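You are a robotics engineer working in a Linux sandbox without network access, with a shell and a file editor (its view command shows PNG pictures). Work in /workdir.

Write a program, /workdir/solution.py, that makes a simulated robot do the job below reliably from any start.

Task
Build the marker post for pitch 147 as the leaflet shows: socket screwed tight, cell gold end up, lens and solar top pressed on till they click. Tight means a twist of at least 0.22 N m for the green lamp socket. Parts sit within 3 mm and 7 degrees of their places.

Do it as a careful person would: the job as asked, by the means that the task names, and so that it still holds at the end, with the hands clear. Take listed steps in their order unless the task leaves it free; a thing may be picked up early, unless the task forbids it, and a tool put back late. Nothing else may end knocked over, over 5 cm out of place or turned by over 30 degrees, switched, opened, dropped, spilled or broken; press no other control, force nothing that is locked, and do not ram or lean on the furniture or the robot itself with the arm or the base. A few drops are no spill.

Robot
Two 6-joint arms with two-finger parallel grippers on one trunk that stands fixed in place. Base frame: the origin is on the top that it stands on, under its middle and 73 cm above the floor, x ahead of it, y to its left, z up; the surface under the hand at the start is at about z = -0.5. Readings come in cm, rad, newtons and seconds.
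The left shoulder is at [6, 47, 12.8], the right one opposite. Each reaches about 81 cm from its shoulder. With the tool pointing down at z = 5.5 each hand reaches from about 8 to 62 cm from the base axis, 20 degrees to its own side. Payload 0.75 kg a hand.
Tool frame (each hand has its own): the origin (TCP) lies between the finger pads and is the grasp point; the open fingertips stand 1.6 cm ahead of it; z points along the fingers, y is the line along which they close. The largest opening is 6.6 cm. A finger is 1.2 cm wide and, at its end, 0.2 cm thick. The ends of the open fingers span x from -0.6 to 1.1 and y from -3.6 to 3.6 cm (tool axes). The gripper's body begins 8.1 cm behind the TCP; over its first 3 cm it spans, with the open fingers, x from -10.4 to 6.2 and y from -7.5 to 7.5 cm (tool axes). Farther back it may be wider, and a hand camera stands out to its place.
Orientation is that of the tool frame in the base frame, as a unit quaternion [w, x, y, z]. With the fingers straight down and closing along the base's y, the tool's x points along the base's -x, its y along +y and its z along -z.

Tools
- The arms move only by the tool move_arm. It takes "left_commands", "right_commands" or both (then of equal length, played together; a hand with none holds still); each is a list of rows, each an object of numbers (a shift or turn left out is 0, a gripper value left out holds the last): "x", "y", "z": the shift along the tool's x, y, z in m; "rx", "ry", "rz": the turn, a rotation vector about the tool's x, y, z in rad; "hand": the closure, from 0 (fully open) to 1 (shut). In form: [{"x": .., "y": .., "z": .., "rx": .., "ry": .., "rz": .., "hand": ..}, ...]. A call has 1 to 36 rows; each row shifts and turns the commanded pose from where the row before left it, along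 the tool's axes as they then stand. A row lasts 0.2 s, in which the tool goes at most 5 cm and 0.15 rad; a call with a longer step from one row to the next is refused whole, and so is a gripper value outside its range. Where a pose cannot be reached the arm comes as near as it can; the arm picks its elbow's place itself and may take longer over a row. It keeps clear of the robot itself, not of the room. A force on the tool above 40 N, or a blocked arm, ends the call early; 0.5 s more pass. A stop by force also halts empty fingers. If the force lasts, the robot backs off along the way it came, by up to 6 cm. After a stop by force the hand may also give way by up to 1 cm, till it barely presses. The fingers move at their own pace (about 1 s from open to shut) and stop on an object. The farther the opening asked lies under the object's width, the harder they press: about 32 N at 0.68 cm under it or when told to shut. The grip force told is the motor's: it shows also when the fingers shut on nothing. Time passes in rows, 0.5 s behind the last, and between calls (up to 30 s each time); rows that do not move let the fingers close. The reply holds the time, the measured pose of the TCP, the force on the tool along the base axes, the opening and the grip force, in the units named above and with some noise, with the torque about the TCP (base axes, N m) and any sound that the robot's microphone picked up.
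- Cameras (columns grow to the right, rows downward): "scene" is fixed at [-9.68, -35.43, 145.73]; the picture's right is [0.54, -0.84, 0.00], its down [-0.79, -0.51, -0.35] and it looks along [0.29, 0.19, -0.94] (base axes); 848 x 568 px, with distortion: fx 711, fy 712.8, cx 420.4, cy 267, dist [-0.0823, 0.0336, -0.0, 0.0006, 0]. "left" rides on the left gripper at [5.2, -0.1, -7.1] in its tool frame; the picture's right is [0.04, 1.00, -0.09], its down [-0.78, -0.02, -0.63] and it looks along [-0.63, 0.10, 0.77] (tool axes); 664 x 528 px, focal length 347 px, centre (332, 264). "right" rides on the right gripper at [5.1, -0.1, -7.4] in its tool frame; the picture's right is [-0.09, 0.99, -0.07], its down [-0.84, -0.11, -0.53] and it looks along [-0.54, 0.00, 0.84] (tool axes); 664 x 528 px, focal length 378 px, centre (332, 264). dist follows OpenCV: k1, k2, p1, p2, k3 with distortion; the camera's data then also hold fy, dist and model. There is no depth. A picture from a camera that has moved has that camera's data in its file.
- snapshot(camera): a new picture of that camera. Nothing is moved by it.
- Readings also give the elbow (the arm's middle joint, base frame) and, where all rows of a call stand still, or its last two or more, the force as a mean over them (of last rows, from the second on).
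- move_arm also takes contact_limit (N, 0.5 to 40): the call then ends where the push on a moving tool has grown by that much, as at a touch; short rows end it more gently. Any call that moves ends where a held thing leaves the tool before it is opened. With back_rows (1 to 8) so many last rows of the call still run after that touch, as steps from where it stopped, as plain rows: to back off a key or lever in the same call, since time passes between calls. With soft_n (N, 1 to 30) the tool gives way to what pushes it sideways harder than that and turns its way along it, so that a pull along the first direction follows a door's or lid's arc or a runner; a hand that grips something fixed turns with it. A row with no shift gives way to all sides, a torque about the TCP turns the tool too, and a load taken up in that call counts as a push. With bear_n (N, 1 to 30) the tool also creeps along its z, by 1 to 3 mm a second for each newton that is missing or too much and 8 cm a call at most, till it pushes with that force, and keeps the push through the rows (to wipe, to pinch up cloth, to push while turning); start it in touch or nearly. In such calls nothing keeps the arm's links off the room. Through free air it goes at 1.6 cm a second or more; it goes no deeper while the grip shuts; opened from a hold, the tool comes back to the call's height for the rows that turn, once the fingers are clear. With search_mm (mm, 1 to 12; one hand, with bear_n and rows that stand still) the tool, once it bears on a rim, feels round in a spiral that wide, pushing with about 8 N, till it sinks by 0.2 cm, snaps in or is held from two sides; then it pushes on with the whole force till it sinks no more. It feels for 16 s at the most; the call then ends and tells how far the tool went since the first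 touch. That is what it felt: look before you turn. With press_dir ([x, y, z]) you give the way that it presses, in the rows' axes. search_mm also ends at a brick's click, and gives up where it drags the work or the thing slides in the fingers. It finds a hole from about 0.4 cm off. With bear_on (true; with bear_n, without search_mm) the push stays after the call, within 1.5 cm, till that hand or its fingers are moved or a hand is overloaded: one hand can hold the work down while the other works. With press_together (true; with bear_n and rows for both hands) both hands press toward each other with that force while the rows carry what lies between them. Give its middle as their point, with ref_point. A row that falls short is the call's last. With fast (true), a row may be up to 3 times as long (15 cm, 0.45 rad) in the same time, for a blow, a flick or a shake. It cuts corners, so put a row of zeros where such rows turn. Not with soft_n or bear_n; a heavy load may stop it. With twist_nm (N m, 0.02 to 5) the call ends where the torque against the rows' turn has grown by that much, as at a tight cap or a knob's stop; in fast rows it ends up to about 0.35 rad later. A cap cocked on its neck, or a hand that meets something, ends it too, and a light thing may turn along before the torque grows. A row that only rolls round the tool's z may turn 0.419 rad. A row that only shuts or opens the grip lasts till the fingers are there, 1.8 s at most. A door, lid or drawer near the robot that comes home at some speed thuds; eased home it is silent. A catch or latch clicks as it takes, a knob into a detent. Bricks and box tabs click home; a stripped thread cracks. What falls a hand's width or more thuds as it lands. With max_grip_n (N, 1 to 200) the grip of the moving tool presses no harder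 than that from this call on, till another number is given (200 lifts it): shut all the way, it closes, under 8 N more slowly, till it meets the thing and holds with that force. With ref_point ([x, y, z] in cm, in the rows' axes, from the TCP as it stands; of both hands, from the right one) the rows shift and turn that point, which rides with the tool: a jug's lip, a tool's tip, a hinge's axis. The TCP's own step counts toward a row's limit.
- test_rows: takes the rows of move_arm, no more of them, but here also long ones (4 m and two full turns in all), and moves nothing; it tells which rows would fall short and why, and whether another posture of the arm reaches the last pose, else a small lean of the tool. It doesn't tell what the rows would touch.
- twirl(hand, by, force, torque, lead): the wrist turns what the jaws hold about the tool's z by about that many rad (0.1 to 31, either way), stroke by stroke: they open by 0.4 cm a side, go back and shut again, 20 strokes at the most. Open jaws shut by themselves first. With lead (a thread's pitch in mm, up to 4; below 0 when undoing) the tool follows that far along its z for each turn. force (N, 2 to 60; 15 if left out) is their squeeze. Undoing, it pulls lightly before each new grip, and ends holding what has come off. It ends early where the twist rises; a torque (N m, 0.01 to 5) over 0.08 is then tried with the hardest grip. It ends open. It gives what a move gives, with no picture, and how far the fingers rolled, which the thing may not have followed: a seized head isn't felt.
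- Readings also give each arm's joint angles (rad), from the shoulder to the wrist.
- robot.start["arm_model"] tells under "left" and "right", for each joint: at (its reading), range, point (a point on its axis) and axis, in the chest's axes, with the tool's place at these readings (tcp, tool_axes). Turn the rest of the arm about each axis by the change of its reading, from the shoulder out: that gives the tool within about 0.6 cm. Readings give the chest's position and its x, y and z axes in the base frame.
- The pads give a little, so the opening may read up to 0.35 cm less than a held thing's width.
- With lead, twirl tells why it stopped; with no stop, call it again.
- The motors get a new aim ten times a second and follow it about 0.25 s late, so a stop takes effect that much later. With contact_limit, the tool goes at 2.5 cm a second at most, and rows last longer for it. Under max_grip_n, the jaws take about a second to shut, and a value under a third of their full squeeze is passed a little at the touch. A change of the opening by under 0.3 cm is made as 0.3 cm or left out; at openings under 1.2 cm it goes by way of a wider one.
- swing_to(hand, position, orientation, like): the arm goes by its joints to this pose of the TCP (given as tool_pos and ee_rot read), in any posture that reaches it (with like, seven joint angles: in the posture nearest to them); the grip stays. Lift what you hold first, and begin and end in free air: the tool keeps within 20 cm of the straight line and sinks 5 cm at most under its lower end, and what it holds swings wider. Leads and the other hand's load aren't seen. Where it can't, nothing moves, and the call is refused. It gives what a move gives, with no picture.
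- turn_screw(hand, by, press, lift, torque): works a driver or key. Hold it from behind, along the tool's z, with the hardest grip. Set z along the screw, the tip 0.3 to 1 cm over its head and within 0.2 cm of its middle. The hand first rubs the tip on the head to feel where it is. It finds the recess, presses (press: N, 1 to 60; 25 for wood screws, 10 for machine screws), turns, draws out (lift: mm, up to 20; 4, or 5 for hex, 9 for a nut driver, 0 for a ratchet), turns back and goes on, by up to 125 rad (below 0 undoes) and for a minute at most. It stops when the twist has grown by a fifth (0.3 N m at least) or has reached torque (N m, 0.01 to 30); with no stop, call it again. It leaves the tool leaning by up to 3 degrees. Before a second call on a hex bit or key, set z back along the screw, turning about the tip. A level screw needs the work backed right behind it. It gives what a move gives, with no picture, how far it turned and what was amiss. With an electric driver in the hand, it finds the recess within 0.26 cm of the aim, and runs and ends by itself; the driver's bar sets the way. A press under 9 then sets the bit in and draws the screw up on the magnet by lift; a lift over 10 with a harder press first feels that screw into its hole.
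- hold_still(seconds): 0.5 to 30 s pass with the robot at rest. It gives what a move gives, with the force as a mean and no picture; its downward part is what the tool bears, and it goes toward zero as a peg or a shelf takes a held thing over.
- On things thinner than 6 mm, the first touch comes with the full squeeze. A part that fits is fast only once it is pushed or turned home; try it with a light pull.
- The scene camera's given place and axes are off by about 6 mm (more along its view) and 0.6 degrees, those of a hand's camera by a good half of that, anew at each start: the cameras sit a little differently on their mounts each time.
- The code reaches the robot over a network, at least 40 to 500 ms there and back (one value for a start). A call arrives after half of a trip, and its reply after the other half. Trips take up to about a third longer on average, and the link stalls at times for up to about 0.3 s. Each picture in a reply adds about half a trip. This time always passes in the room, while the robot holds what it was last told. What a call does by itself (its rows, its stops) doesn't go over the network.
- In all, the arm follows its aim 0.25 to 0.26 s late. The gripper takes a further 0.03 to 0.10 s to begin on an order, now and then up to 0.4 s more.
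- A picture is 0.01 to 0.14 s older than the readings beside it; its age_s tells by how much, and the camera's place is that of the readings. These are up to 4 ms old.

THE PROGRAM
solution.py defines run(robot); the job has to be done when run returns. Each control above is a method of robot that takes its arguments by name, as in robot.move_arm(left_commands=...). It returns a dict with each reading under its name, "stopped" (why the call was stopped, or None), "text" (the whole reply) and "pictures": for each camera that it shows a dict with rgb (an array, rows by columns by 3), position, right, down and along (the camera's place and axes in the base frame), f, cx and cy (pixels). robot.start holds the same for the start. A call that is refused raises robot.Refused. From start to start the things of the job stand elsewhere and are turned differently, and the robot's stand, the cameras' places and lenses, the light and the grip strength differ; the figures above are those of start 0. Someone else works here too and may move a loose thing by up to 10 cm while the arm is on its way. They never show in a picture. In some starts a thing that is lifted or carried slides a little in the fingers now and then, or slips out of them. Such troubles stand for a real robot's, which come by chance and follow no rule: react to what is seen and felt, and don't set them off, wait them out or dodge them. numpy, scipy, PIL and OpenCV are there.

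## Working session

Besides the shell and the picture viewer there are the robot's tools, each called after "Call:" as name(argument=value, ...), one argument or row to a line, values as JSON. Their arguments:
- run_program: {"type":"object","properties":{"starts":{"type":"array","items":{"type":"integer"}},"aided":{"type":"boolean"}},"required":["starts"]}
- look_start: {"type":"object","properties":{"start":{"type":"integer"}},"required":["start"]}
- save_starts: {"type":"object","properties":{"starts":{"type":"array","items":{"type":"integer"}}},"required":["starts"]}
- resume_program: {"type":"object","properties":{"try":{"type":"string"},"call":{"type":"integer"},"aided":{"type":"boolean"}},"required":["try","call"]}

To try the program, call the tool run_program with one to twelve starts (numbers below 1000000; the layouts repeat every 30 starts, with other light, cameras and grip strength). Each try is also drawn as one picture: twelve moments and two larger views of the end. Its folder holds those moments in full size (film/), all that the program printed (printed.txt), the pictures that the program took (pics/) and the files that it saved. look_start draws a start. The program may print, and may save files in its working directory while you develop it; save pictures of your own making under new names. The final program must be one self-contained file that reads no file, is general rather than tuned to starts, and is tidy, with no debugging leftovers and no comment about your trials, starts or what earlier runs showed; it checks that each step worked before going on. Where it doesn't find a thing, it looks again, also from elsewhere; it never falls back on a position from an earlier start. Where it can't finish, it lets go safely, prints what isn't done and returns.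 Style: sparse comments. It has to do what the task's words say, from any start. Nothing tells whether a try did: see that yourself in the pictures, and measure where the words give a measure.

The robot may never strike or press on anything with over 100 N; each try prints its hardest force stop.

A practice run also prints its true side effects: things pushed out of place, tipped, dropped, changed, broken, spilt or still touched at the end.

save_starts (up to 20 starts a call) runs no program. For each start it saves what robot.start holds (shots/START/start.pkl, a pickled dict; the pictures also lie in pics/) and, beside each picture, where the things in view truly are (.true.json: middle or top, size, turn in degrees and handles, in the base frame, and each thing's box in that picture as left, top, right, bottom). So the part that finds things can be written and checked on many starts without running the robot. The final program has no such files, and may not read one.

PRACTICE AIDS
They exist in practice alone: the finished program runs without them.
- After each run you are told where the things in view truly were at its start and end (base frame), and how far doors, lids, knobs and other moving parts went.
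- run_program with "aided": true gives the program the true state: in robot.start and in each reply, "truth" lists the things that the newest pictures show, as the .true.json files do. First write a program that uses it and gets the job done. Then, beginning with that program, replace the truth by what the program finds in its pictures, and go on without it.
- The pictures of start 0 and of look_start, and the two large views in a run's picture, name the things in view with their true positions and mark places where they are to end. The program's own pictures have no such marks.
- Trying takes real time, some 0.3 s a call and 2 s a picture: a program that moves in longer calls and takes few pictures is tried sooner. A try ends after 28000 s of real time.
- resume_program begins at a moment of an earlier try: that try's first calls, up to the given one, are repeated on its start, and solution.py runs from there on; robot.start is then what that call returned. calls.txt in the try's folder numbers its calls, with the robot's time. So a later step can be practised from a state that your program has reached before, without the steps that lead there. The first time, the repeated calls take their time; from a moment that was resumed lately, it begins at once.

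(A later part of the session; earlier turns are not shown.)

```bash
cd /workdir; cat src/c_vision.py src/d_plan.py src/e_calib.py
```

```text
# ---------------------------------------------------------------- edges in pictures

FINGER_EDGES = np.array([[(1.643, 1.996, -2.5), (.83, .16, 1.59)], [(.83, 0, 1.59), (-.156, 0, 1.6)],
                         [(-.156, 0, 1.6), (-2.014, .513, -3.5)]])
FINGER_HULLS = (np.array([(.83, .16, 1.6), (.83, 0, 1.6), (-.16, 0, 1.6), (-2.6, .66, -5), (1.9, 2.55, -3.7),
                          (1.9, .5, -3.7), (-2.6, 2.5, -5)]),
                np.array([(x, y, z) for x, z in ((1.9, -2.8), (2.9, -3.8), (3.2, -4.7), (2.9, -5.7), (-2.7, -5),
                                                 (-2, -8)) for y in (.55, 2.65)]))


def camera_frame(picture):
    axes = np.stack([picture["right"], picture["down"], picture["along"]], 1)
    return frame(Rotation.from_matrix(axes).as_matrix(), picture["position"])


def both_fingers(points, width):
    return [(points + [0, width / 2, 0]) * [1, side, 1] for side in (1, -1)]


@lru_cache(None)
def loop(square, n):
    """Points round a unit square or circle, with their outward normals and their tangents."""
    if square:
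        normal = np.repeat([[1., 0, 0], [0, 1, 0], [-1, 0, 0], [0, -1, 0]], n, 0)
        tangent = np.cross(UP, normal)
        return normal + tangent * np.tile(np.linspace(-.85, .85, n), 4)[:, None], normal, tangent
    angle = (np.arange(4 * n) + .5) * np.pi / 2 / n
    normal = np.c_[np.cos(angle), np.sin(angle), 0 * angle]
    return normal, normal, np.cross(UP, normal)


def crossing(square, r, points, rays):
    """Where rays enter and leave an endless upright prism."""
    p, v = points[:, :2], rays[:, :2]
    if square:
        a, b = (-r - p) / v, (r - p) / v
        return np.minimum(a, b).max(1), np.maximum(a, b).min(1)
    a, b = (v * v).sum(1), (p * v).sum(1)
    d = b * b - a * ((p * p).sum(1) - r * r)
    root = np.sign(d) * np.sqrt(abs(d))
    return (-b - root) / a, (-b + root) / a


def hidden(shape, points, eye, grow=-.02):
    rays = eye - points
    rays[abs(rays) < 1e-6] = 1e-6
    covered = np.zeros(len(points), bool)
    for s in shape:
        if s.z1 > s.z0:
            g = grow - .45 * s.bevel * (grow < 0)
            a, b = (s.z0 - g - points[:, Z]) / rays[:, Z], (s.z1 + g - points[:, Z]) / rays[:, Z]
            enter, leave = crossing(s.square, s.r + g, points, rays)
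            enter = np.maximum(np.maximum(enter, np.minimum(a, b)), 0)
            leave = np.minimum(np.minimum(leave, np.maximum(a, b)), 1)
            hit = leave > enter
            if s.hole:
                hole_enter, hole_leave = crossing(s.square, s.hole - grow, points, rays)
                hit &= (hole_enter > enter) | (hole_leave < leave)
            covered |= hit
    return covered


def outline(shape, eye):
    """Points, tangents and weights of the edges of a shape that can be seen from the eye."""
    found = []

    def edge(corner, tangent, face_a, face_b, bevel):
        ray = eye - corner
        sees_a, sees_b = (ray * face_a).sum(1) > 0, (ray * face_b).sum(1) > 0
        across, out = unit(np.cross(tangent, ray)), unit(face_a + face_b)
        graze = np.where((sees_a != sees_b)[:, None], across * np.sign((across * out).sum(1))[:, None], out)
        found.append((corner + bevel * (graze - face_a - face_b), tangent,
                      np.where(sees_a != sees_b, 1, (.5 if bevel else 1) * (sees_a & sees_b))))

    for s in shape:
        ring, normal, tangent = loop(s.square, int(np.clip(4.5 * s.r, 6, 18)))
        edge(ring * s.r + UP * s.z1, tangent, normal, UP, s.bevel)
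        if s.z1 - s.z0 < .3:
            continue
        edge(ring * s.r + UP * s.z0, tangent, normal, -UP, s.bevel)
        if s.hole:
            ring, normal, tangent = loop(s.square, int(np.clip(4.5 * s.hole, 7, 18)))
            edge(ring * s.hole + UP * s.z1, tangent, -normal, UP, 0)
            edge(ring * s.hole + UP * s.z0, tangent, -normal, -UP, 0)
        n = int(np.clip(2 * (s.z1 - s.z0), 3, 20))
        levels = (s.z0 + (s.z1 - s.z0) * (np.arange(n) + .5) / n)[:, None] * UP
        if s.square:
            _, a, b = loop(True, n)
            edge(s.r * (a + b) + np.tile(levels, (4, 1)), UP + 0 * a, a, b, s.bevel)
        elif norm(eye[:2]) > s.r:
            for side in (-1, 1):
                angle = np.arctan2(eye[Y], eye[X]) + side * np.arccos(s.r / norm(eye[:2]))
                found.append((levels + [s.r * np.cos(angle), s.r * np.sin(angle), 0], UP + 0 * levels, np.ones(n)))
    points, tangents, weights = map(np.concatenate, zip(*found))
    keep = (weights > 0) & (abs((unit(eye - points) * tangents).sum(1)) < .97) & ~hidden(shape, points, eye)
    return points[keep], tangents[keep], weights[keep]


def sample(image, uv):
    uv = np.asarray(uv, np.float32)
    flat = uv.reshape(-1, 2)
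    grid = np.resize(flat, (len(flat) // 1024 + 1, min(len(flat) + 1, 1024), 2))
    values = cv2.remap(image, grid, None, cv2.INTER_LINEAR)
    return values.reshape(-1, *image.shape[2:])[:len(flat)].reshape(uv.shape[:-1] + image.shape[2:])


@lru_cache(12)
def slopes(view):
    image = cv2.GaussianBlur(view.rgb.astype(np.float32), (0, 0), .7)
    gain = 1 / (8 * (25 + cv2.GaussianBlur(image.mean(2), (0, 0), 5)))[..., None]
    return cv2.Sobel(image, -1, 1, 0) * gain, cv2.Sobel(image, -1, 0, 1) * gain


class View:
    """A picture from a hand's camera."""

    def __init__(self, arm, picture):
        self.arm, self.rgb, self.f = arm, picture["rgb"], picture["f"]
        self.centre = np.array([picture["cx"], picture["cy"]]) - .5
        self.q, self.width = arm.q, arm.width
        self.mask_fingers()

    def mask_fingers(self):
        free = np.zeros(self.rgb.shape[:2], np.uint8)
        free[1:-1, 1:-1] = 1
        for hull in FINGER_HULLS:
            for points in both_fingers(hull, self.width):
                uv = self.pixels(apply(inv(self.arm.mount), points))
                cv2.fillConvexPoly(free, cv2.convexHull(uv.round().astype(np.int32)), 0)
        self.free = cv2.erode(free, np.ones((9, 9)))

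    @property
    def tool(self):
        return self.arm.links(self.q)[2]

    @property
    def pose(self):
        return self.tool @ self.arm.mount

    def pixels(self, seen):
        return seen[..., :2] / np.maximum(seen[..., 2:], .1) * self.f + self.centre

    def rays(self, uv):
        return unit(np.c_[(uv - self.centre) / self.f, np.ones(len(uv))])

    def project(self, points):
        return self.pixels(apply(inv(self.pose), points))

    def rank(self, point):
        """Low for a view that shows the point from near by."""
        seen = apply(inv(self.pose), point)
        return norm(seen) + 100 * (sample(self.free, self.pixels(seen)) == 0)

    def strength(self, uv, normals):
        """Contrast across edges with the given normals; uv has a row of places for each normal."""
        gx, gy = (sample(g, uv) for g in slopes(self))
        nx, ny = normals.T.astype(np.float32)[..., None, None]
        across = ((gx * nx + gy * ny) ** 2).sum(2)
        return np.sqrt(across) * (across / ((gx * gx + gy * gy).sum(2) + 1e-6)) ** 2 * sample(self.free, uv)

    def seek(self, uv, normals, reach):
        """Offset to the likeliest edge along each normal, and the trust in it."""
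        offsets = np.arange(-np.ceil(reach) - 1, np.ceil(reach) + 1.5)
        g = self.strength(uv[:, None] + offsets[:, None] * normals[:, None], normals)
        a, b, c = g[:, :-2], g[:, 1:-1], g[:, 2:]
        peak = (b > a) & (b >= c) & (b > .008)
        best = np.arange(len(g)), (peak * b / (b + .12) * np.exp(-(offsets[1:-1] / reach) ** 2)).argmax(1)
        a, b, c = a[best], b[best], c[best]
        fraction = np.clip(.5 * (a - c) / np.minimum(a - 2 * b + c, -1e-9), -1, 1)
        return offsets[best[1] + 1] + fraction, peak[best] * b / (b + .03)

    def edges(self, thing, pose, others=()):
        """The thing's visible edge points (in its own frame), their pixels, pixel normals and weights."""
        camera = self.pose
        relative = inv(camera) @ pose
        points, tangents, weights = outline(thing.shape, inv(relative)[:3, 3])
        seen = apply(relative, points)
        uv = self.pixels(seen)
        keep = (seen[:, Z] > 2) & (sample(self.free, uv) > 0)
        ray = unit(pose[:3, 3] - camera[:3, 3])
        for other in others:
            near = other.kind == "foot" or thing.kind == "foot" or norm(np.cross(other.middle - camera[:3, 3], ray)) < 10
            if near and other is not thing and other.kind != "lens":
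                back = inv(other.pose)
                keep &= ~hidden(other.shape, apply(back @ pose, points), apply(back, camera[:3, 3]),
                                -.02 if other.fitted and thing.fitted else .1)
        return points[keep], uv[keep], pixel_normals(seen, tangents @ relative[:3, :3].T)[keep], weights[keep]

    def gradient(self, relative, points, normals):
        """Change of the pixels along their normals with a twist of the points' frame."""
        seen = apply(relative, points)
        g = np.c_[normals, -(normals * seen[:, :2]).sum(1) / seen[:, Z]] * self.f / seen[:, 2:] @ relative[:3, :3]
        return np.c_[g, np.cross(points, g)]


def pixel_normals(seen, tangents):
    t = unit(tangents[:, :2] * seen[:, 2:] - seen[:, :2] * tangents[:, 2:])
    return np.c_[-t[:, Y], t[:, X]]


def robust_step(gradient, offsets, weights, width, stiffness, pull):
    """Least squares that discounts outliers, with a prior that pulls the step toward pull."""
    step = np.zeros(gradient.shape[1])
    for _ in range(5):
        trust = weights / (1 + ((offsets - gradient @ step) / width) ** 2) ** 2
        step = np.linalg.solve(gradient.T @ (gradient * trust[:, None]) + stiffness,
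                               gradient.T @ (trust * offsets) + stiffness @ pull)
    return step, trust


def fit(things, views, others, doubt, pivot=None, reaches=(12, 8, 5, 3, 2, 2)):
    """The motion that best lays the things' edges on those in the views, and the share of the edges that then match.

    doubt tells how far the things may have shifted along and turned about the axes of the pivot frame."""
    pivot = shift(*things[0].middle) if pivot is None else pivot
    change, share = EYE, 0.
    for reach in reaches:
        found = []
        for view, thing in itertools.product(views, things):
            local = inv(pivot) @ thing.pose
            points, uv, normals, weights = view.edges(thing, pivot @ change @ local, others)
            if len(points):
                offsets, trust = view.seek(uv, normals, reach)
                found.append((view.gradient(inv(view.pose) @ pivot @ change, apply(local, points), normals),
                              offsets, trust * weights, weights))
        if sum(len(f[1]) for f in found) < 15:
            return EYE, 0.
        gradient, offsets, trust, weights = map(np.concatenate, zip(*found))
        step, trust = robust_step(gradient, offsets, trust, .3 * reach + .4, np.diag(np.power(doubt, -2.)),
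                                  -untwist(change))
        change, share = change @ twist(step), trust.sum() / weights.sum()
    return pivot @ change @ inv(pivot), share


def find_mount(arm, views):
    """Sets the camera's true place on the hand from the open fingers, which stay sharp in the mean of many views."""
    rgb = np.exp(sum(np.log(view.rgb + np.float32(8)) for view in views) / len(views))
    mean = View(arm, dict(rgb=rgb, f=views[0].f, cx=views[0].centre[X] + .5, cy=views[0].centre[Y] + .5))
    mean.free[5:-5, 5:-5] = 1
    ends = np.concatenate(both_fingers(FINGER_EDGES, OPEN))
    points = np.concatenate([np.linspace(a, b, 18)[2:-2] for a, b in ends])
    tangents = np.repeat(unit(ends[:, 1] - ends[:, 0]), 14, 0)
    change = EYE
    for reach in (40, 30, 20, 12, 6, 3, 2):
        relative = inv(arm.told_mount) @ change
        seen = apply(relative, points)
        normals = pixel_normals(seen, tangents @ relative[:3, :3].T)
        offsets, trust = mean.seek(mean.pixels(seen), normals, reach)
        step, _ = robust_step(mean.gradient(relative, points, normals), offsets, trust ** 2, reach / 2,
                              np.diag([1.] * 3 + [3e4] * 3), -untwist(change))
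        change = change @ twist(step)
    arm.mount = inv(change) @ arm.told_mount
    for view in views:
        view.mask_fingers()


# ---------------------------------------------------------------- moving clear of things

PARK = np.array([0, -.75, 1.75, 0, 1.85])
MAST = [Box(shift(z=3), (0, 0, 5), 5.8), Box(shift(-8, 0, 33) @ spin(Y, -.31), (0, 0, 28), 3),
        Box(shift(-14, 0, 62), (6, 6, 9), 3)]


class Space:
    """What one arm has to keep clear of."""

    def __init__(self, bench, arm, skip=()):
        self.arm = arm
        self.boxes = MAST + bench.fixtures + [box for thing in bench.things if thing not in skip
                                              and thing is not arm.load for box in thing.boxes()]
        self.bases = []
        for other in bench.arms:
            x, y, _ = other.shoulder[:3, 3]
            self.bases += [Box(shift(x - 3.7, y, 0), (16.3, 11, 1), 0), Box(shift(x - 4, y, 4), (4, 0, 4.5), 7.5),
                           Box(shift(x, y, 12), (0, 0, 4), 6)]
            if other is not arm:
                centres, radii = other.balls(other.q, np.array([(-2, 0, -10, 10), (0, 0, -2, 5.5)]))
                self.boxes += [Box(shift(*c), (0, 0, r), r) for c, r in zip(centres, radii)]

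    def clearance(self, q, hand, landing=False):
        """The smallest gap round the arm in each posture; when landing, the fingertips may meet the table."""
        centres, radii = self.arm.balls(q, hand)
        heights = centres[..., Z].copy()
        heights[..., -len(hand):] += 9 * landing * (hand[:, Z] > -2)
        gap = np.minimum(distance(self.boxes, centres), heights) - radii
        links, own = centres[..., :len(radii) - len(hand) - 2, :], centres[..., -len(hand):, :]
        to_links = norm(own[..., None, :] - links[..., None, :, :], axis=-1).min(-1) - 3
        return np.minimum(gap.min(-1), (np.minimum(distance(self.bases, own), to_links) - hand[:, 3]).min(-1))

    def ease(self, ways, hand):
        """For each way of tool poses: above 0 if the arm can go it, and 1 if with room to spare."""
        q = self.arm.solve(ways)
        ease = np.minimum(4 * leeway(q).min(1) - .2, 1) - 2 * (abs(np.diff(q, axis=1)) > 1).any((1, 2))
        able = ease > -.1
        if able.any():
            ease[able] = np.minimum(ease[able], 1.2 * self.clearance(q[able], hand, True).min(1) + .2)
        return np.where(able, ease, -9)

    def route(self, goal, hand, margin):
        """Corners of a free way in joint space, found by growing a tree from each end."""
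        ends = np.array([self.arm.q, goal])
        tight = self.clearance(ends, hand) - .3

        def advance(a, b):
            """The last free posture on the way from a to b."""
            q = np.linspace(a, b, int(span(a, b) / 2) + 2)
            need = np.minimum((tight + .15 * span(q[:, None], ends)).min(1), margin)
            free = (self.clearance(q, hand) >= need) & (leeway(q) > min(leeway(ends).min() - .01, .05))
            return b if free.all() else q[max(free.argmin() - 2, 0)]

        trees = [[[ends[0]]], [[ends[1]]]]
        for attempt in range(1200):
            spread = min(attempt * .02, .8) * np.array([.5, .7, .7, 1, 1, 1])
            via = ends[0] + rng.uniform() * (ends[1] - ends[0]) + rng.normal(0, spread)
            joined = 0
            for tree in trees:
                branch = tree[span(np.array([way[-1] for way in tree]), via).argmin()]
                reached = advance(branch[-1], via)
                joined += reached is via
                if reached is via or span(reached, branch[-1]) > 4:
                    tree.append(branch + [reached])
            if joined == 2:
                way, i = trees[0][-1] + trees[1][-1][-2::-1], 0
                while i < len(way) - 2:
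                    j = next(j for j in range(len(way) - 1, i, -1) if j == i + 1 or advance(way[i], way[j]) is way[j])
                    del way[i + 1:j]
                    i += 1
                return way
        raise Trouble(f"no free way for the {self.arm.side} arm")


def span(a, b):
    """Roughly how far the hand moves between two postures."""
    return norm((a - b) * [50, 50, 45, 25, 25, 20], axis=-1)


def load_balls(thing, hold):
    r = min(thing.radius, thing.height / 2) * 1.2
    ring = loop(thing.square, 3)[0] * max(thing.radius - .7 * r, 0)
    points = np.vstack([ring + UP * z for z in (.8 * r, thing.height - .8 * r)])
    return np.c_[apply(hold, points), np.full(len(points), r)]


def travel(bench, arm, goal, margin=3.):
    """Takes the arm to a posture through free air."""
    hand = arm.hand_balls(arm.width)
    if arm.load:
        hand = np.vstack([hand, load_balls(arm.load, arm.hold)])
    for attempt in range(3):
        way = Space(bench, arm).route(goal, hand, margin + 2 * attempt)
        path = []
        for a, b in zip(way, way[1:]):
            eased = (1 - np.cos(np.linspace(0, np.pi, int(span(a, b) / 1.9) + 3)[1:])) / 2
            path.extend(a + (b - a) * eased[:, None])
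        try:
            return arm.follow(path, learn=.4)
        except Trouble:
            if arm.reply["stopped"]:
                raise
    raise Trouble(f"the {arm.side} arm cannot get there")


def viewpoints(bench, arm, target, away, slope, bearing=(-180, 180)):
    """Free postures from which the camera sees the target; away, slope and bearing are ranges for the line of sight."""
    n = 1500
    cameras = (shift(*target) @ spin(Z, rng.uniform(*bearing, n) * DEG) @ spin(Y, (90 + rng.uniform(*slope, n)) * DEG)
               @ spin(Z, rng.uniform(-np.pi, np.pi, n)))
    cameras[:, :3, 3] -= cameras[:, :3, Z] * rng.uniform(*away, (n, 1))
    q = arm.solve(cameras @ spin(X, -.22) @ inv(arm.mount))
    q = q[(leeway(q) > .12) & (abs(q[:, 0]) < 2.3) & (abs(q[:, 3]) < 1.7)]
    return q[Space(bench, arm).clearance(q, arm.hand_balls(OPEN)) > 3]


def park(bench, arm):
    if span(arm.q, np.r_[PARK, arm.q[5]]) > 3:
        travel(bench, arm, np.r_[PARK, arm.q[5]])


# ---------------------------------------------------------------- calibration

ERROR_DOUBT = np.r_[.7, .7, 1.2, [.012] * 3, .01, .02, .02, [.04] * 3, [.02] * 3, [.004] * 3]
Matches = namedtuple("Matches", "views rays")


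def match_views(views):
    """Features that two views share: the two views' numbers and the two rays in their cameras' frames."""
    sift, features = cv2.SIFT_create(1500, contrastThreshold=.008, enable_precise_upscale=True), []
    for view in views:
        grey = (16 * np.sqrt(view.rgb.mean(2))).astype(np.uint8)
        points, marks = sift.detectAndCompute(grey, cv2.erode(view.free, np.ones((9, 9))))
        if len(points) > 1:
            features.append((views.index(view), view.rays(cv2.KeyPoint_convert(points)), unit(np.sqrt(marks))))
    pairs, rays = [], []
    for (i, rays_i, marks_i), (j, rays_j, marks_j) in itertools.combinations(features, 2):
        likeness = marks_i @ marks_j.T
        a, b = np.arange(len(likeness)), likeness.argmax(1)
        best, mutual = likeness[a, b], likeness.max(0)[b]
        likeness[a, b] = 0
        keep = (best >= mutual) & (1 - best < .6 * (1 - likeness.max(1)))
        pairs.append(np.tile([i, j], (keep.sum(), 1)))
        rays.append(np.stack([rays_i[keep], rays_j[b[keep]]], 1))
    return Matches(np.concatenate(pairs), np.concatenate(rays))


def sight_lines(views, matches):
    poses = np.array([view.pose for view in views])[matches.views]
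    return poses[..., :3, 3], np.einsum("...ij,...j", poses[..., :3, :3], matches.rays)


def table_misfit(views, matches):
    """By how many pixels the two sight lines of each match miss each other on the table."""
    eyes, rays = sight_lines(views, matches)
    reach = eyes[..., Z] / np.maximum(-rays[..., Z], .15)
    spots = eyes + rays * reach[..., None]
    return (spots[:, 0] - spots[:, 1])[:, :2] * 500 / norm(reach ** 2 / eyes[..., Z], axis=1, keepdims=True)


def calibrate(arms, views, matches):
    """Sets the arms' errors and camera mounts so that all views agree on the table's pattern, with the table at z = 0."""
    def misfit(errors):
        for arm, mount, own in zip(arms, mounts, errors.reshape(len(arms), -1)):
            arm.errors, arm.mount = own[:12], twist(own[12:]) @ mount
        return table_misfit(views, matches)

    mounts, errors = [arm.mount for arm in arms], np.zeros(len(arms) * len(ERROR_DOUBT))
    stiffness = np.diag(np.tile(ERROR_DOUBT, len(arms)) ** -2)
    for width in np.geomspace(30, 1, 24).tolist() + [1] * 4:
        near = norm(misfit(errors), axis=1) < 4 * width + 6
        matches = Matches(matches.views[near], matches.rays[near])
        miss = misfit(errors)
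        gradient = np.stack([(misfit(errors + d) - miss).ravel() / 1e-4 for d in 1e-4 * np.eye(len(errors))], 1)
        trust = np.repeat((1 + (miss * miss).sum(1) / width ** 2) ** -2 / (2 * width) ** 2, 2)
        errors = errors - np.linalg.solve(gradient.T @ (gradient * trust[:, None]) + stiffness,
                                          gradient.T @ (trust * miss.ravel()) + stiffness @ errors)
    return (norm(misfit(errors), axis=1) < 1.5).sum()
```

```bash
cd /workdir; cat src/f_find.py src/g_bench.py
```

```text
# ---------------------------------------------------------------- finding things

class Chart:
    """The views laid over each other on a plane and on layers parallel to it."""

    def __init__(self, views, plane, half, cell=.15):
        self.views, self.cell = views, cell
        self.corner = plane @ shift(-half[X], -half[Y])
        self.size = int(2 * half[X] / cell), int(2 * half[Y] / cell)
        self.layers = {}

    def warps(self, height=0.):
        """Each view's picture on the layer, with a weight that falls with the distance."""
        columns, rows = (np.arange(n, dtype=np.float32) * self.cell for n in self.size)
        for view in self.views:
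            relative = inv(view.pose) @ self.corner @ shift(z=height)
            x, y, z = inv(relative)[:3, 3].tolist()
            lens = [[view.f, 0, view.centre[X]], [0, view.f, view.centre[Y]], [0, 0, 1]]
            to_view = lens @ relative[:3, [X, Y, 3]] * [self.cell, self.cell, 1]
            rgb, free = (cv2.warpPerspective(image, to_view, self.size, flags=cv2.WARP_INVERSE_MAP | cv2.INTER_LINEAR)
                         for image in (view.rgb, view.free))
            ahead = np.add.outer(rows * relative[Z, Y], columns * relative[Z, X]) > 2 - relative[Z, 3]
            away = np.add.outer((rows - y) ** 2, (columns - x) ** 2) + z * z
            if (free * ahead).any():
                yield rgb, free * ahead * max(z, 0) / np.sqrt(away) / (1 + (away / 45 ** 2) ** 2)

    def mosaic(self):
        total = np.full(self.size[::-1] + (4,), 1e-9)
        for rgb, weight in self.warps():
            total += np.dstack([rgb, weight > 0]) * weight[..., None] ** 2
        return (total[..., :3] / total[..., 3:]).astype(np.float32)

    def layer(self, height):
        """The mean direction of edges on the layer, as a vector of twice their angle."""
        if height not in self.layers:
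            total = np.zeros((3,) + self.size[::-1], np.float32)
            for rgb, weight in self.warps(height):
                image = cv2.GaussianBlur(cv2.LUT(rgb, np.log(np.arange(30, 286, dtype=np.float32))), (3, 3), .6)
                gx, gy = cv2.Sobel(image, -1, 1, 0, scale=1 / 8), cv2.Sobel(image, -1, 0, 1, scale=1 / 8)
                xx, xy, yy = (cv2.transform(g, np.ones((1, 3))) for g in (gx * gx, gx * gy, gy * gy))
                gain = weight / (xx + yy + .06 ** 2)
                total += [(xx - yy) * gain, 2 * xy * gain, weight]
            self.layers[height] = total[:2] / (total[2] + .15)
        return self.layers[height]

    def likeness(self, model):
        """How well the model, seen from above, matches at each place."""
        points, tangents, _ = outline(model.shape, apply(inv(model.pose), 300 * UP))
        points, tangents = apply(model.pose, points), tangents @ model.pose[:3, :3].T
        use = (abs(tangents[:, Z]) < .6) & (points[:, Z] < 8)
        points, angle = points[use], 2 * np.arctan2(tangents[use, X], -tangents[use, Y])
        heights = np.round(points[:, Z] * 4) / 4
        r = int(abs(points[:, :2]).max() / self.cell) + 2
        across, down = (np.maximum(1 - abs(points[:, axis, None] / self.cell - np.arange(-r, r + 1)), 0)
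                        for axis in (X, Y))
        return sum(cv2.filter2D(edges, -1, (down.T * part * (heights == height)) @ across / len(points))
                   for height in set(heights) for edges, part in zip(self.layer(height), (np.cos(angle), np.sin(angle))))

    def search(self, models, count):
        """The best matches of any of the models, which stand at the origin, as (likeness, thing)."""
        best, which = np.zeros(self.size[::-1], np.float32), np.zeros(self.size[::-1], int)
        for i, model in enumerate(models):
            likeness = self.likeness(model)
            which[likeness > best] = i
            best = np.maximum(best, likeness)
        found = []
        for _ in range(count):
            row, column = divmod(int(best.argmax()), self.size[X])
            model = models[which[row, column]]
            pose = self.corner @ shift(column * self.cell, row * self.cell) @ model.pose
            found.append((best[row, column], Thing(model.kind, pose, model.scale)))
            cv2.circle(best, (column, row), int(2.5 / self.cell), -1, -1)
        return found


def fit_foot(foot, views):
    """Fits the foot's place and its scale, which all parts share."""
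    for reach in (8, 5, 3, 2, 2):
        change, share = fit([foot], views, [], [.5, .5, .002, 1e-4, 1e-4, .05], reaches=(reach, reach))
        foot.pose, found = change @ foot.pose, []
        for view in views:
            points, uv, normals, _ = view.edges(foot, foot.pose)
            if len(points):
                growth = (view.gradient(inv(view.pose) @ foot.pose, points, normals)[:, :3] * points).sum(1)
                found.append((growth[:, None], *view.seek(uv, normals, reach)))
        if found:
            step, _ = robust_step(*map(np.concatenate, zip(*found)), .3 * reach + .4, np.eye(1) * 1e3, np.zeros(1))
            foot.scale *= 1 + step[0]
    return share


def colour_of(thing, views):
    """The median colours of a thing's upper face and of its side."""
    s = thing.shape[0]
    ring, normal, _ = loop(s.square, 6)
    upper = thing.pose[Z, Z] > -.5
    face = ring * (s.r + s.hole) / 2 + UP * upper * thing.height, UP * (1 if upper else -1)
    side = np.vstack([ring * s.r + UP * (s.z0 + k * (s.z1 - s.z0)) for k in (.3, .7)]), np.tile(normal, (2, 1))
    colours = []
    for points, normals in (face, side):
        seen = [np.zeros((0, 3))]
        for view in views:
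            rays = apply(inv(thing.pose), view.pose[:3, 3]) - points
            uv = view.project(apply(thing.pose, points))
            clear = ((unit(rays) * normals).sum(1) > .4) & (norm(rays, axis=1) < 75) & (sample(view.free, uv) > 0)
            seen.append(sample(view.rgb, uv)[clear])
        seen = np.vstack(seen)
        colours.append(np.median(seen, 0) if len(seen) > 5 else np.full(3, np.nan))
    return np.array(colours)


def raised_points(views, matches):
    """The matched features that stand well above the table."""
    eyes, rays = sight_lines(views, matches)
    across = np.cross(rays[:, 0], rays[:, 1])
    reach = np.einsum("nki,ni->nk", np.cross(np.diff(eyes, axis=1), rays[:, ::-1]), across)
    reach /= (across * across).sum(1, keepdims=True) + 1e-9
    points = eyes + rays * reach[..., None]
    good = (norm(points[:, 0] - points[:, 1], axis=1) < .25) & (norm(across, axis=1) > .15) & (reach.min(1) > 8)
    return points[good & (abs(points[:, 0, Z] - 20) < 15) & (reach.max(1) < 100)].mean(1)


def leaflet_plane(points):
    """The slanted plane with the most features: x to the reader's right, y up the page. None if there is none."""
    best = points[:0]
    for a, b, c in points[rng.integers(len(points), size=(400, 3))] if len(points) else ():
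        normal = unit(np.cross(b - a, c - a))
        on = points[(abs((points - a) @ normal) < .4) & (norm(points - a, axis=1) < 45)]
        if .3 < abs(normal[Z]) < .8 and len(on) > len(best):
            best = on
    if len(best) < 60:
        return None
    normal = np.linalg.eigh(np.cov(best.T))[1][:, 0]
    normal *= np.sign(normal[Z])
    right = unit(np.cross(UP, normal))
    return frame(np.c_[right, np.cross(normal, right), normal], best.mean(0))


def find_page(plane, views):
    """The white sheet on the plane: its box and its picture, upright and with the paper at 1."""
    chart = Chart(views, plane, (45, 30), .1)
    image = chart.mosaic()
    image /= np.percentile(image[240:360, 350:550], 70, axis=(0, 1))
    paper = cv2.morphologyEx((image.min(2) > .8).astype(np.uint8), cv2.MORPH_CLOSE, np.ones((9, 9)))
    paper[:max(int(-chart.corner[Z, 3] / plane[Z, Y] / chart.cell), 0)] = 0
    stats = cv2.connectedComponentsWithStats(cv2.morphologyEx(paper, cv2.MORPH_OPEN, np.ones((5, 5))))[2][1:]
    x, y, w, h, _ = max(stats, key=lambda s: s[cv2.CC_STAT_AREA], default=(0, 0, 1, 1, 0))
    pose = chart.corner @ shift((x + w / 2) * chart.cell, (y + h / 2) * chart.cell)
    return Box(pose, np.array([w, h, 0]) * chart.cell / 2, 0), image[y:y + h, x:x + w][::-1]


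def read_order(page):
    """The number blocks' colours in steps 4, 5 and 6, which end the page's first row of six. None if unclear."""
    rows, columns, _ = page.shape
    order = []
    for step in (3, 4, 5):
        panel = page[int(.1 * rows):int(.28 * rows), columns * step // 6:columns * (step + 1) // 6].reshape(-1, 3)
        if len(panel):
            panel = panel / np.percentile(panel + 1e-6, 75, axis=0)
            excess = np.maximum(panel - np.median(panel, 1, keepdims=True) - .04, 0).mean(0)
            if excess.max() > 4 * np.median(excess) + .002:
                order.append(("red", "green", "blue")[excess.argmax()])
    return order if len(set(order)) == 3 else None


# ---------------------------------------------------------------- knowing where everything is

KINDS = ["plinth", "band", "band", "green", "blue", "red", "tent", "cover", "socket", "cell", "ring", "lens", "top"]
COLOURS = {"plinth": (53, 50, 50), "band": (233, 201, 61), "green": (76, 151, 79), "blue": (67, 108, 173),
           "red": (197, 68, 60), "tent": (230, 225, 222), "cover": (147, 145, 141), "socket": (67, 88, 72),
           "cell": (218, 174, 101), "ring": (235, 230, 221), "lens": (155, 143, 124), "top": (53, 59, 100)}
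FLANK_COLOURS = COLOURS | {"cell": (125, 80, 150), "top": (53, 50, 50)}
SWEEP = [(28, 58), (45, 55), (55, 42), (35, 42), (45, 28), (25, 28), (3, 26), (15, 14), (5, 10), (33, 12), (55, 14),
         (50, 0), (35, -3), (20, -3), (20, -18), (42, -18)]
WORK_AREA = shift(30, 0), (46, 76)
UNSEEN = ([Box(spin(Z, angle) @ shift(x=105), (50, 200, 200), 0) for angle in (-.35, .35)]
          + [Box(shift(x=45), (35, 25, 25), 0), Box(shift(x=65), (30, 100, 28), 0)])


def resting(kind, scale, turn):
    """A part that is turned so and rests on the table at the origin."""
    part = Thing(kind, turn, scale)
    part.pose = shift(*UP * (part.radius if part.tipped == 1 else part.height / 2) - part.middle) @ turn
    return part


def models(kind, scale, tips):
    for tipped in tips:
        yaws = range(0, 360, 9) if tipped == 1 else range(0, 90, 6) if SHAPES[kind][0].square else [0]
        for yaw in yaws:
            yield resting(kind, scale, spin(Z, yaw * DEG) @ spin(Y, tipped * 90 * DEG))


def colour_match(part, views):
    colour = colour_of(part, views)[part.tipped % 2]
    off = np.log(colour + 10) - np.log(np.add((FLANK_COLOURS if part.tipped else COLOURS)[part.kind], 10))
    return np.nan_to_num(np.exp(-8 * off.var() - .3 * off.mean() ** 2))


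class Bench:
    """The arms and all that is known of what stands round them."""

    def __init__(self, robot):
        self.arms = [Arm(robot, side) for side in ("left", "right")]
        self.things, self.fixtures = [], UNSEEN
        self.foot = self.order = self.last_seen = None
        self.places = []

    @property
    def post(self):
        return [thing for thing in self.things if thing.fitted]

    def top_of(self, things):
        return max(apply(inv(self.foot.pose) @ thing.pose, UP * thing.height)[Z] for thing in things)

    def take_turn(self, arm):
        for other in self.arms:
            if other is not arm:
                park(self, other)

    def look_at(self, target, count, away, slope, bearing=(-180, 180), arms=None):
        """Up to so many views of the target from places far apart, by the arm that has the most choice."""
        arm, postures = max(((arm, viewpoints(self, arm, target, away, slope, bearing)) for arm in arms or self.arms),
                            key=lambda choice: len(choice[1]))
        self.take_turn(arm)
        eyes, views = (arm.links(postures)[2] @ arm.mount)[:, :3, 3], []
        apart = np.full(len(eyes), 1e3)
        for _ in range(min(count, len(eyes))):
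            i = apart.argmax()
            apart = np.minimum(apart, norm(eyes - eyes[i], axis=1))
            with suppress(Trouble):
                travel(self, arm, postures[i])
                views.append(arm.look())
        return views

    def sweep(self, away):
        return [view for arm in self.arms for x, y in SWEEP
                for view in self.look_at((x, y * arm.outward, 0), 1, away, (40, 90), arms=[arm])]

    def survey(self):
        for arm in self.arms:
            raised = arm.q - np.outer(np.linspace(0, .3, 10), np.eye(6)[1])
            with suppress(Trouble):
                arm.follow(raised[leeway(raised) >= min(leeway(arm.q), .05)])
        views = []
        for _ in range(3):
            views += self.sweep((36, 58))
            for arm in self.arms:
                find_mount(arm, [view for view in views if view.arm is arm])
            matches = match_views(views)
            if calibrate(self.arms, views, matches) > 800 and self.find_foot(views):
                plane = leaflet_plane(raised_points(views, matches))
                if plane is not None and self.read_leaflet(plane, views):
                    break
        else:
            raise Trouble("the leaflet could not be read" if self.foot else "the foot was not found")
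        missing = self.spot(KINDS, Chart(views, *WORK_AREA), [0])
        if missing:
            self.spot(missing, Chart(views + self.sweep((25, 40)), *WORK_AREA), range(3))
        self.places = np.array([thing.middle[:2] for thing in self.things])

    def find_foot(self, views):
        scales = [self.foot.scale] if len(self.post) > 1 else np.arange(.88, 1.13, .04)
        plates = [Thing("foot", spin(Z, yaw * DEG), scale) for yaw in range(0, 90, 4) for scale in scales]
        (_, foot), = Chart(views, *WORK_AREA, .5).search(plates, 1)
        near = sorted(views, key=lambda view: norm(view.pose[:3, 3] - foot.middle))[:20]
        if fit_foot(foot, near) < .3:
            return False
        if not self.foot:
            self.foot, self.things, foot.fitted = foot, [foot], True
        self.foot.scale = foot.scale
        move(self.post, foot.pose @ inv(self.foot.pose))
        return True

    def read_leaflet(self, plane, views):
        sheet, page = find_page(plane, views)
        facing = yaw_of(plane) / DEG + 90
        close = self.look_at(apply(sheet.pose, sheet.half * [.4, .5, 0]), 2, (25, 45), (20, 55), (facing - 35, facing + 35))
        sheet, page = find_page(plane, views + close)
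        self.order = read_order(page)
        if self.order:
            ridge = apply(sheet.pose, sheet.half * [0, 1, 0])
            stand = shift(*ridge[:2]) @ spin(Z, yaw_of(plane))
            self.fixtures = [Box(sheet.pose @ shift(z=-1), sheet.half + [.3, .3, 1.3], 0),
                             Box(stand @ shift(y=2), (sheet.half[X], 2.5, ridge[Z]), 0),
                             Box(stand @ shift(y=62), (200, 50, 200), 0)]
        return self.order

    def refit(self, part, views, reaches=(12, 8, 5, 3, 2, 2)):
        yaw = .08 if part.square or part.tipped == 1 else 1e-4
        change, share = fit([part], views, self.things, [.4, .4, .02, 1e-4, 1e-4, yaw], reaches=reaches)
        move([part], change)
        return share

    def spot(self, kinds, chart, tips):
        """Adds the loose parts of these kinds that the chart shows, and returns the kinds that it does not."""
        kinds, found = list(kinds), []
        for kind in dict.fromkeys(kinds):
            for tipped in tips:
                for likeness, part in chart.search(list(models(kind, self.foot.scale, [tipped])), 8):
                    near = sorted(chart.views, key=lambda view: view.rank(part.middle))[:10]
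                    match = colour_match(part, near)
                    if likeness > .15 and match > .5 and self.vacant(part):
                        found.append((match * self.refit(part, near, (4, 3, 2, 2)), part))
        for score, part in sorted(found, key=lambda entry: -entry[0]):
            log("  spot", part.kind, part.tipped, part.middle, round(score, 2)) if part.kind in kinds and self.vacant(part) else 0
            if score > .25 and part.kind in kinds and self.vacant(part):
                kinds.remove(part.kind)
                self.things.append(part)
        return kinds

    def vacant(self, part):
        return distance(MAST + [box for thing in self.things for box in thing.boxes()], part.middle) > .4

    def fetch(self, kind):
        """A loose part of that kind; if none is known, it is sought where one was last and then everywhere."""
        for attempt in range(4):
            for part in self.things:
                if part.kind == kind and not part.fitted:
                    return part
            if attempt == 0 and self.last_seen is not None:
                views = self.look_at((*self.last_seen[:2], 0), 6, (26, 42), (50, 90))
                self.spot([kind], Chart(views, shift(*self.last_seen[:2]), (20, 20)), range(3))
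            elif attempt < 3:
                views = self.sweep((28, 48))
                plate = self.foot.pose @ shift(z=self.foot.shape[0].z1)
                missing = self.spot([kind], Chart(views, *WORK_AREA), range(3))
                self.spot(missing, Chart(views, plate, (12, 12)), range(3))
        raise Missing(f"the {kind} was not found")

    def forget(self, part):
        self.things.remove(part)
        self.last_seen = part.middle


def move(things, change):
    for thing in things:
        thing.pose = change @ thing.pose
```

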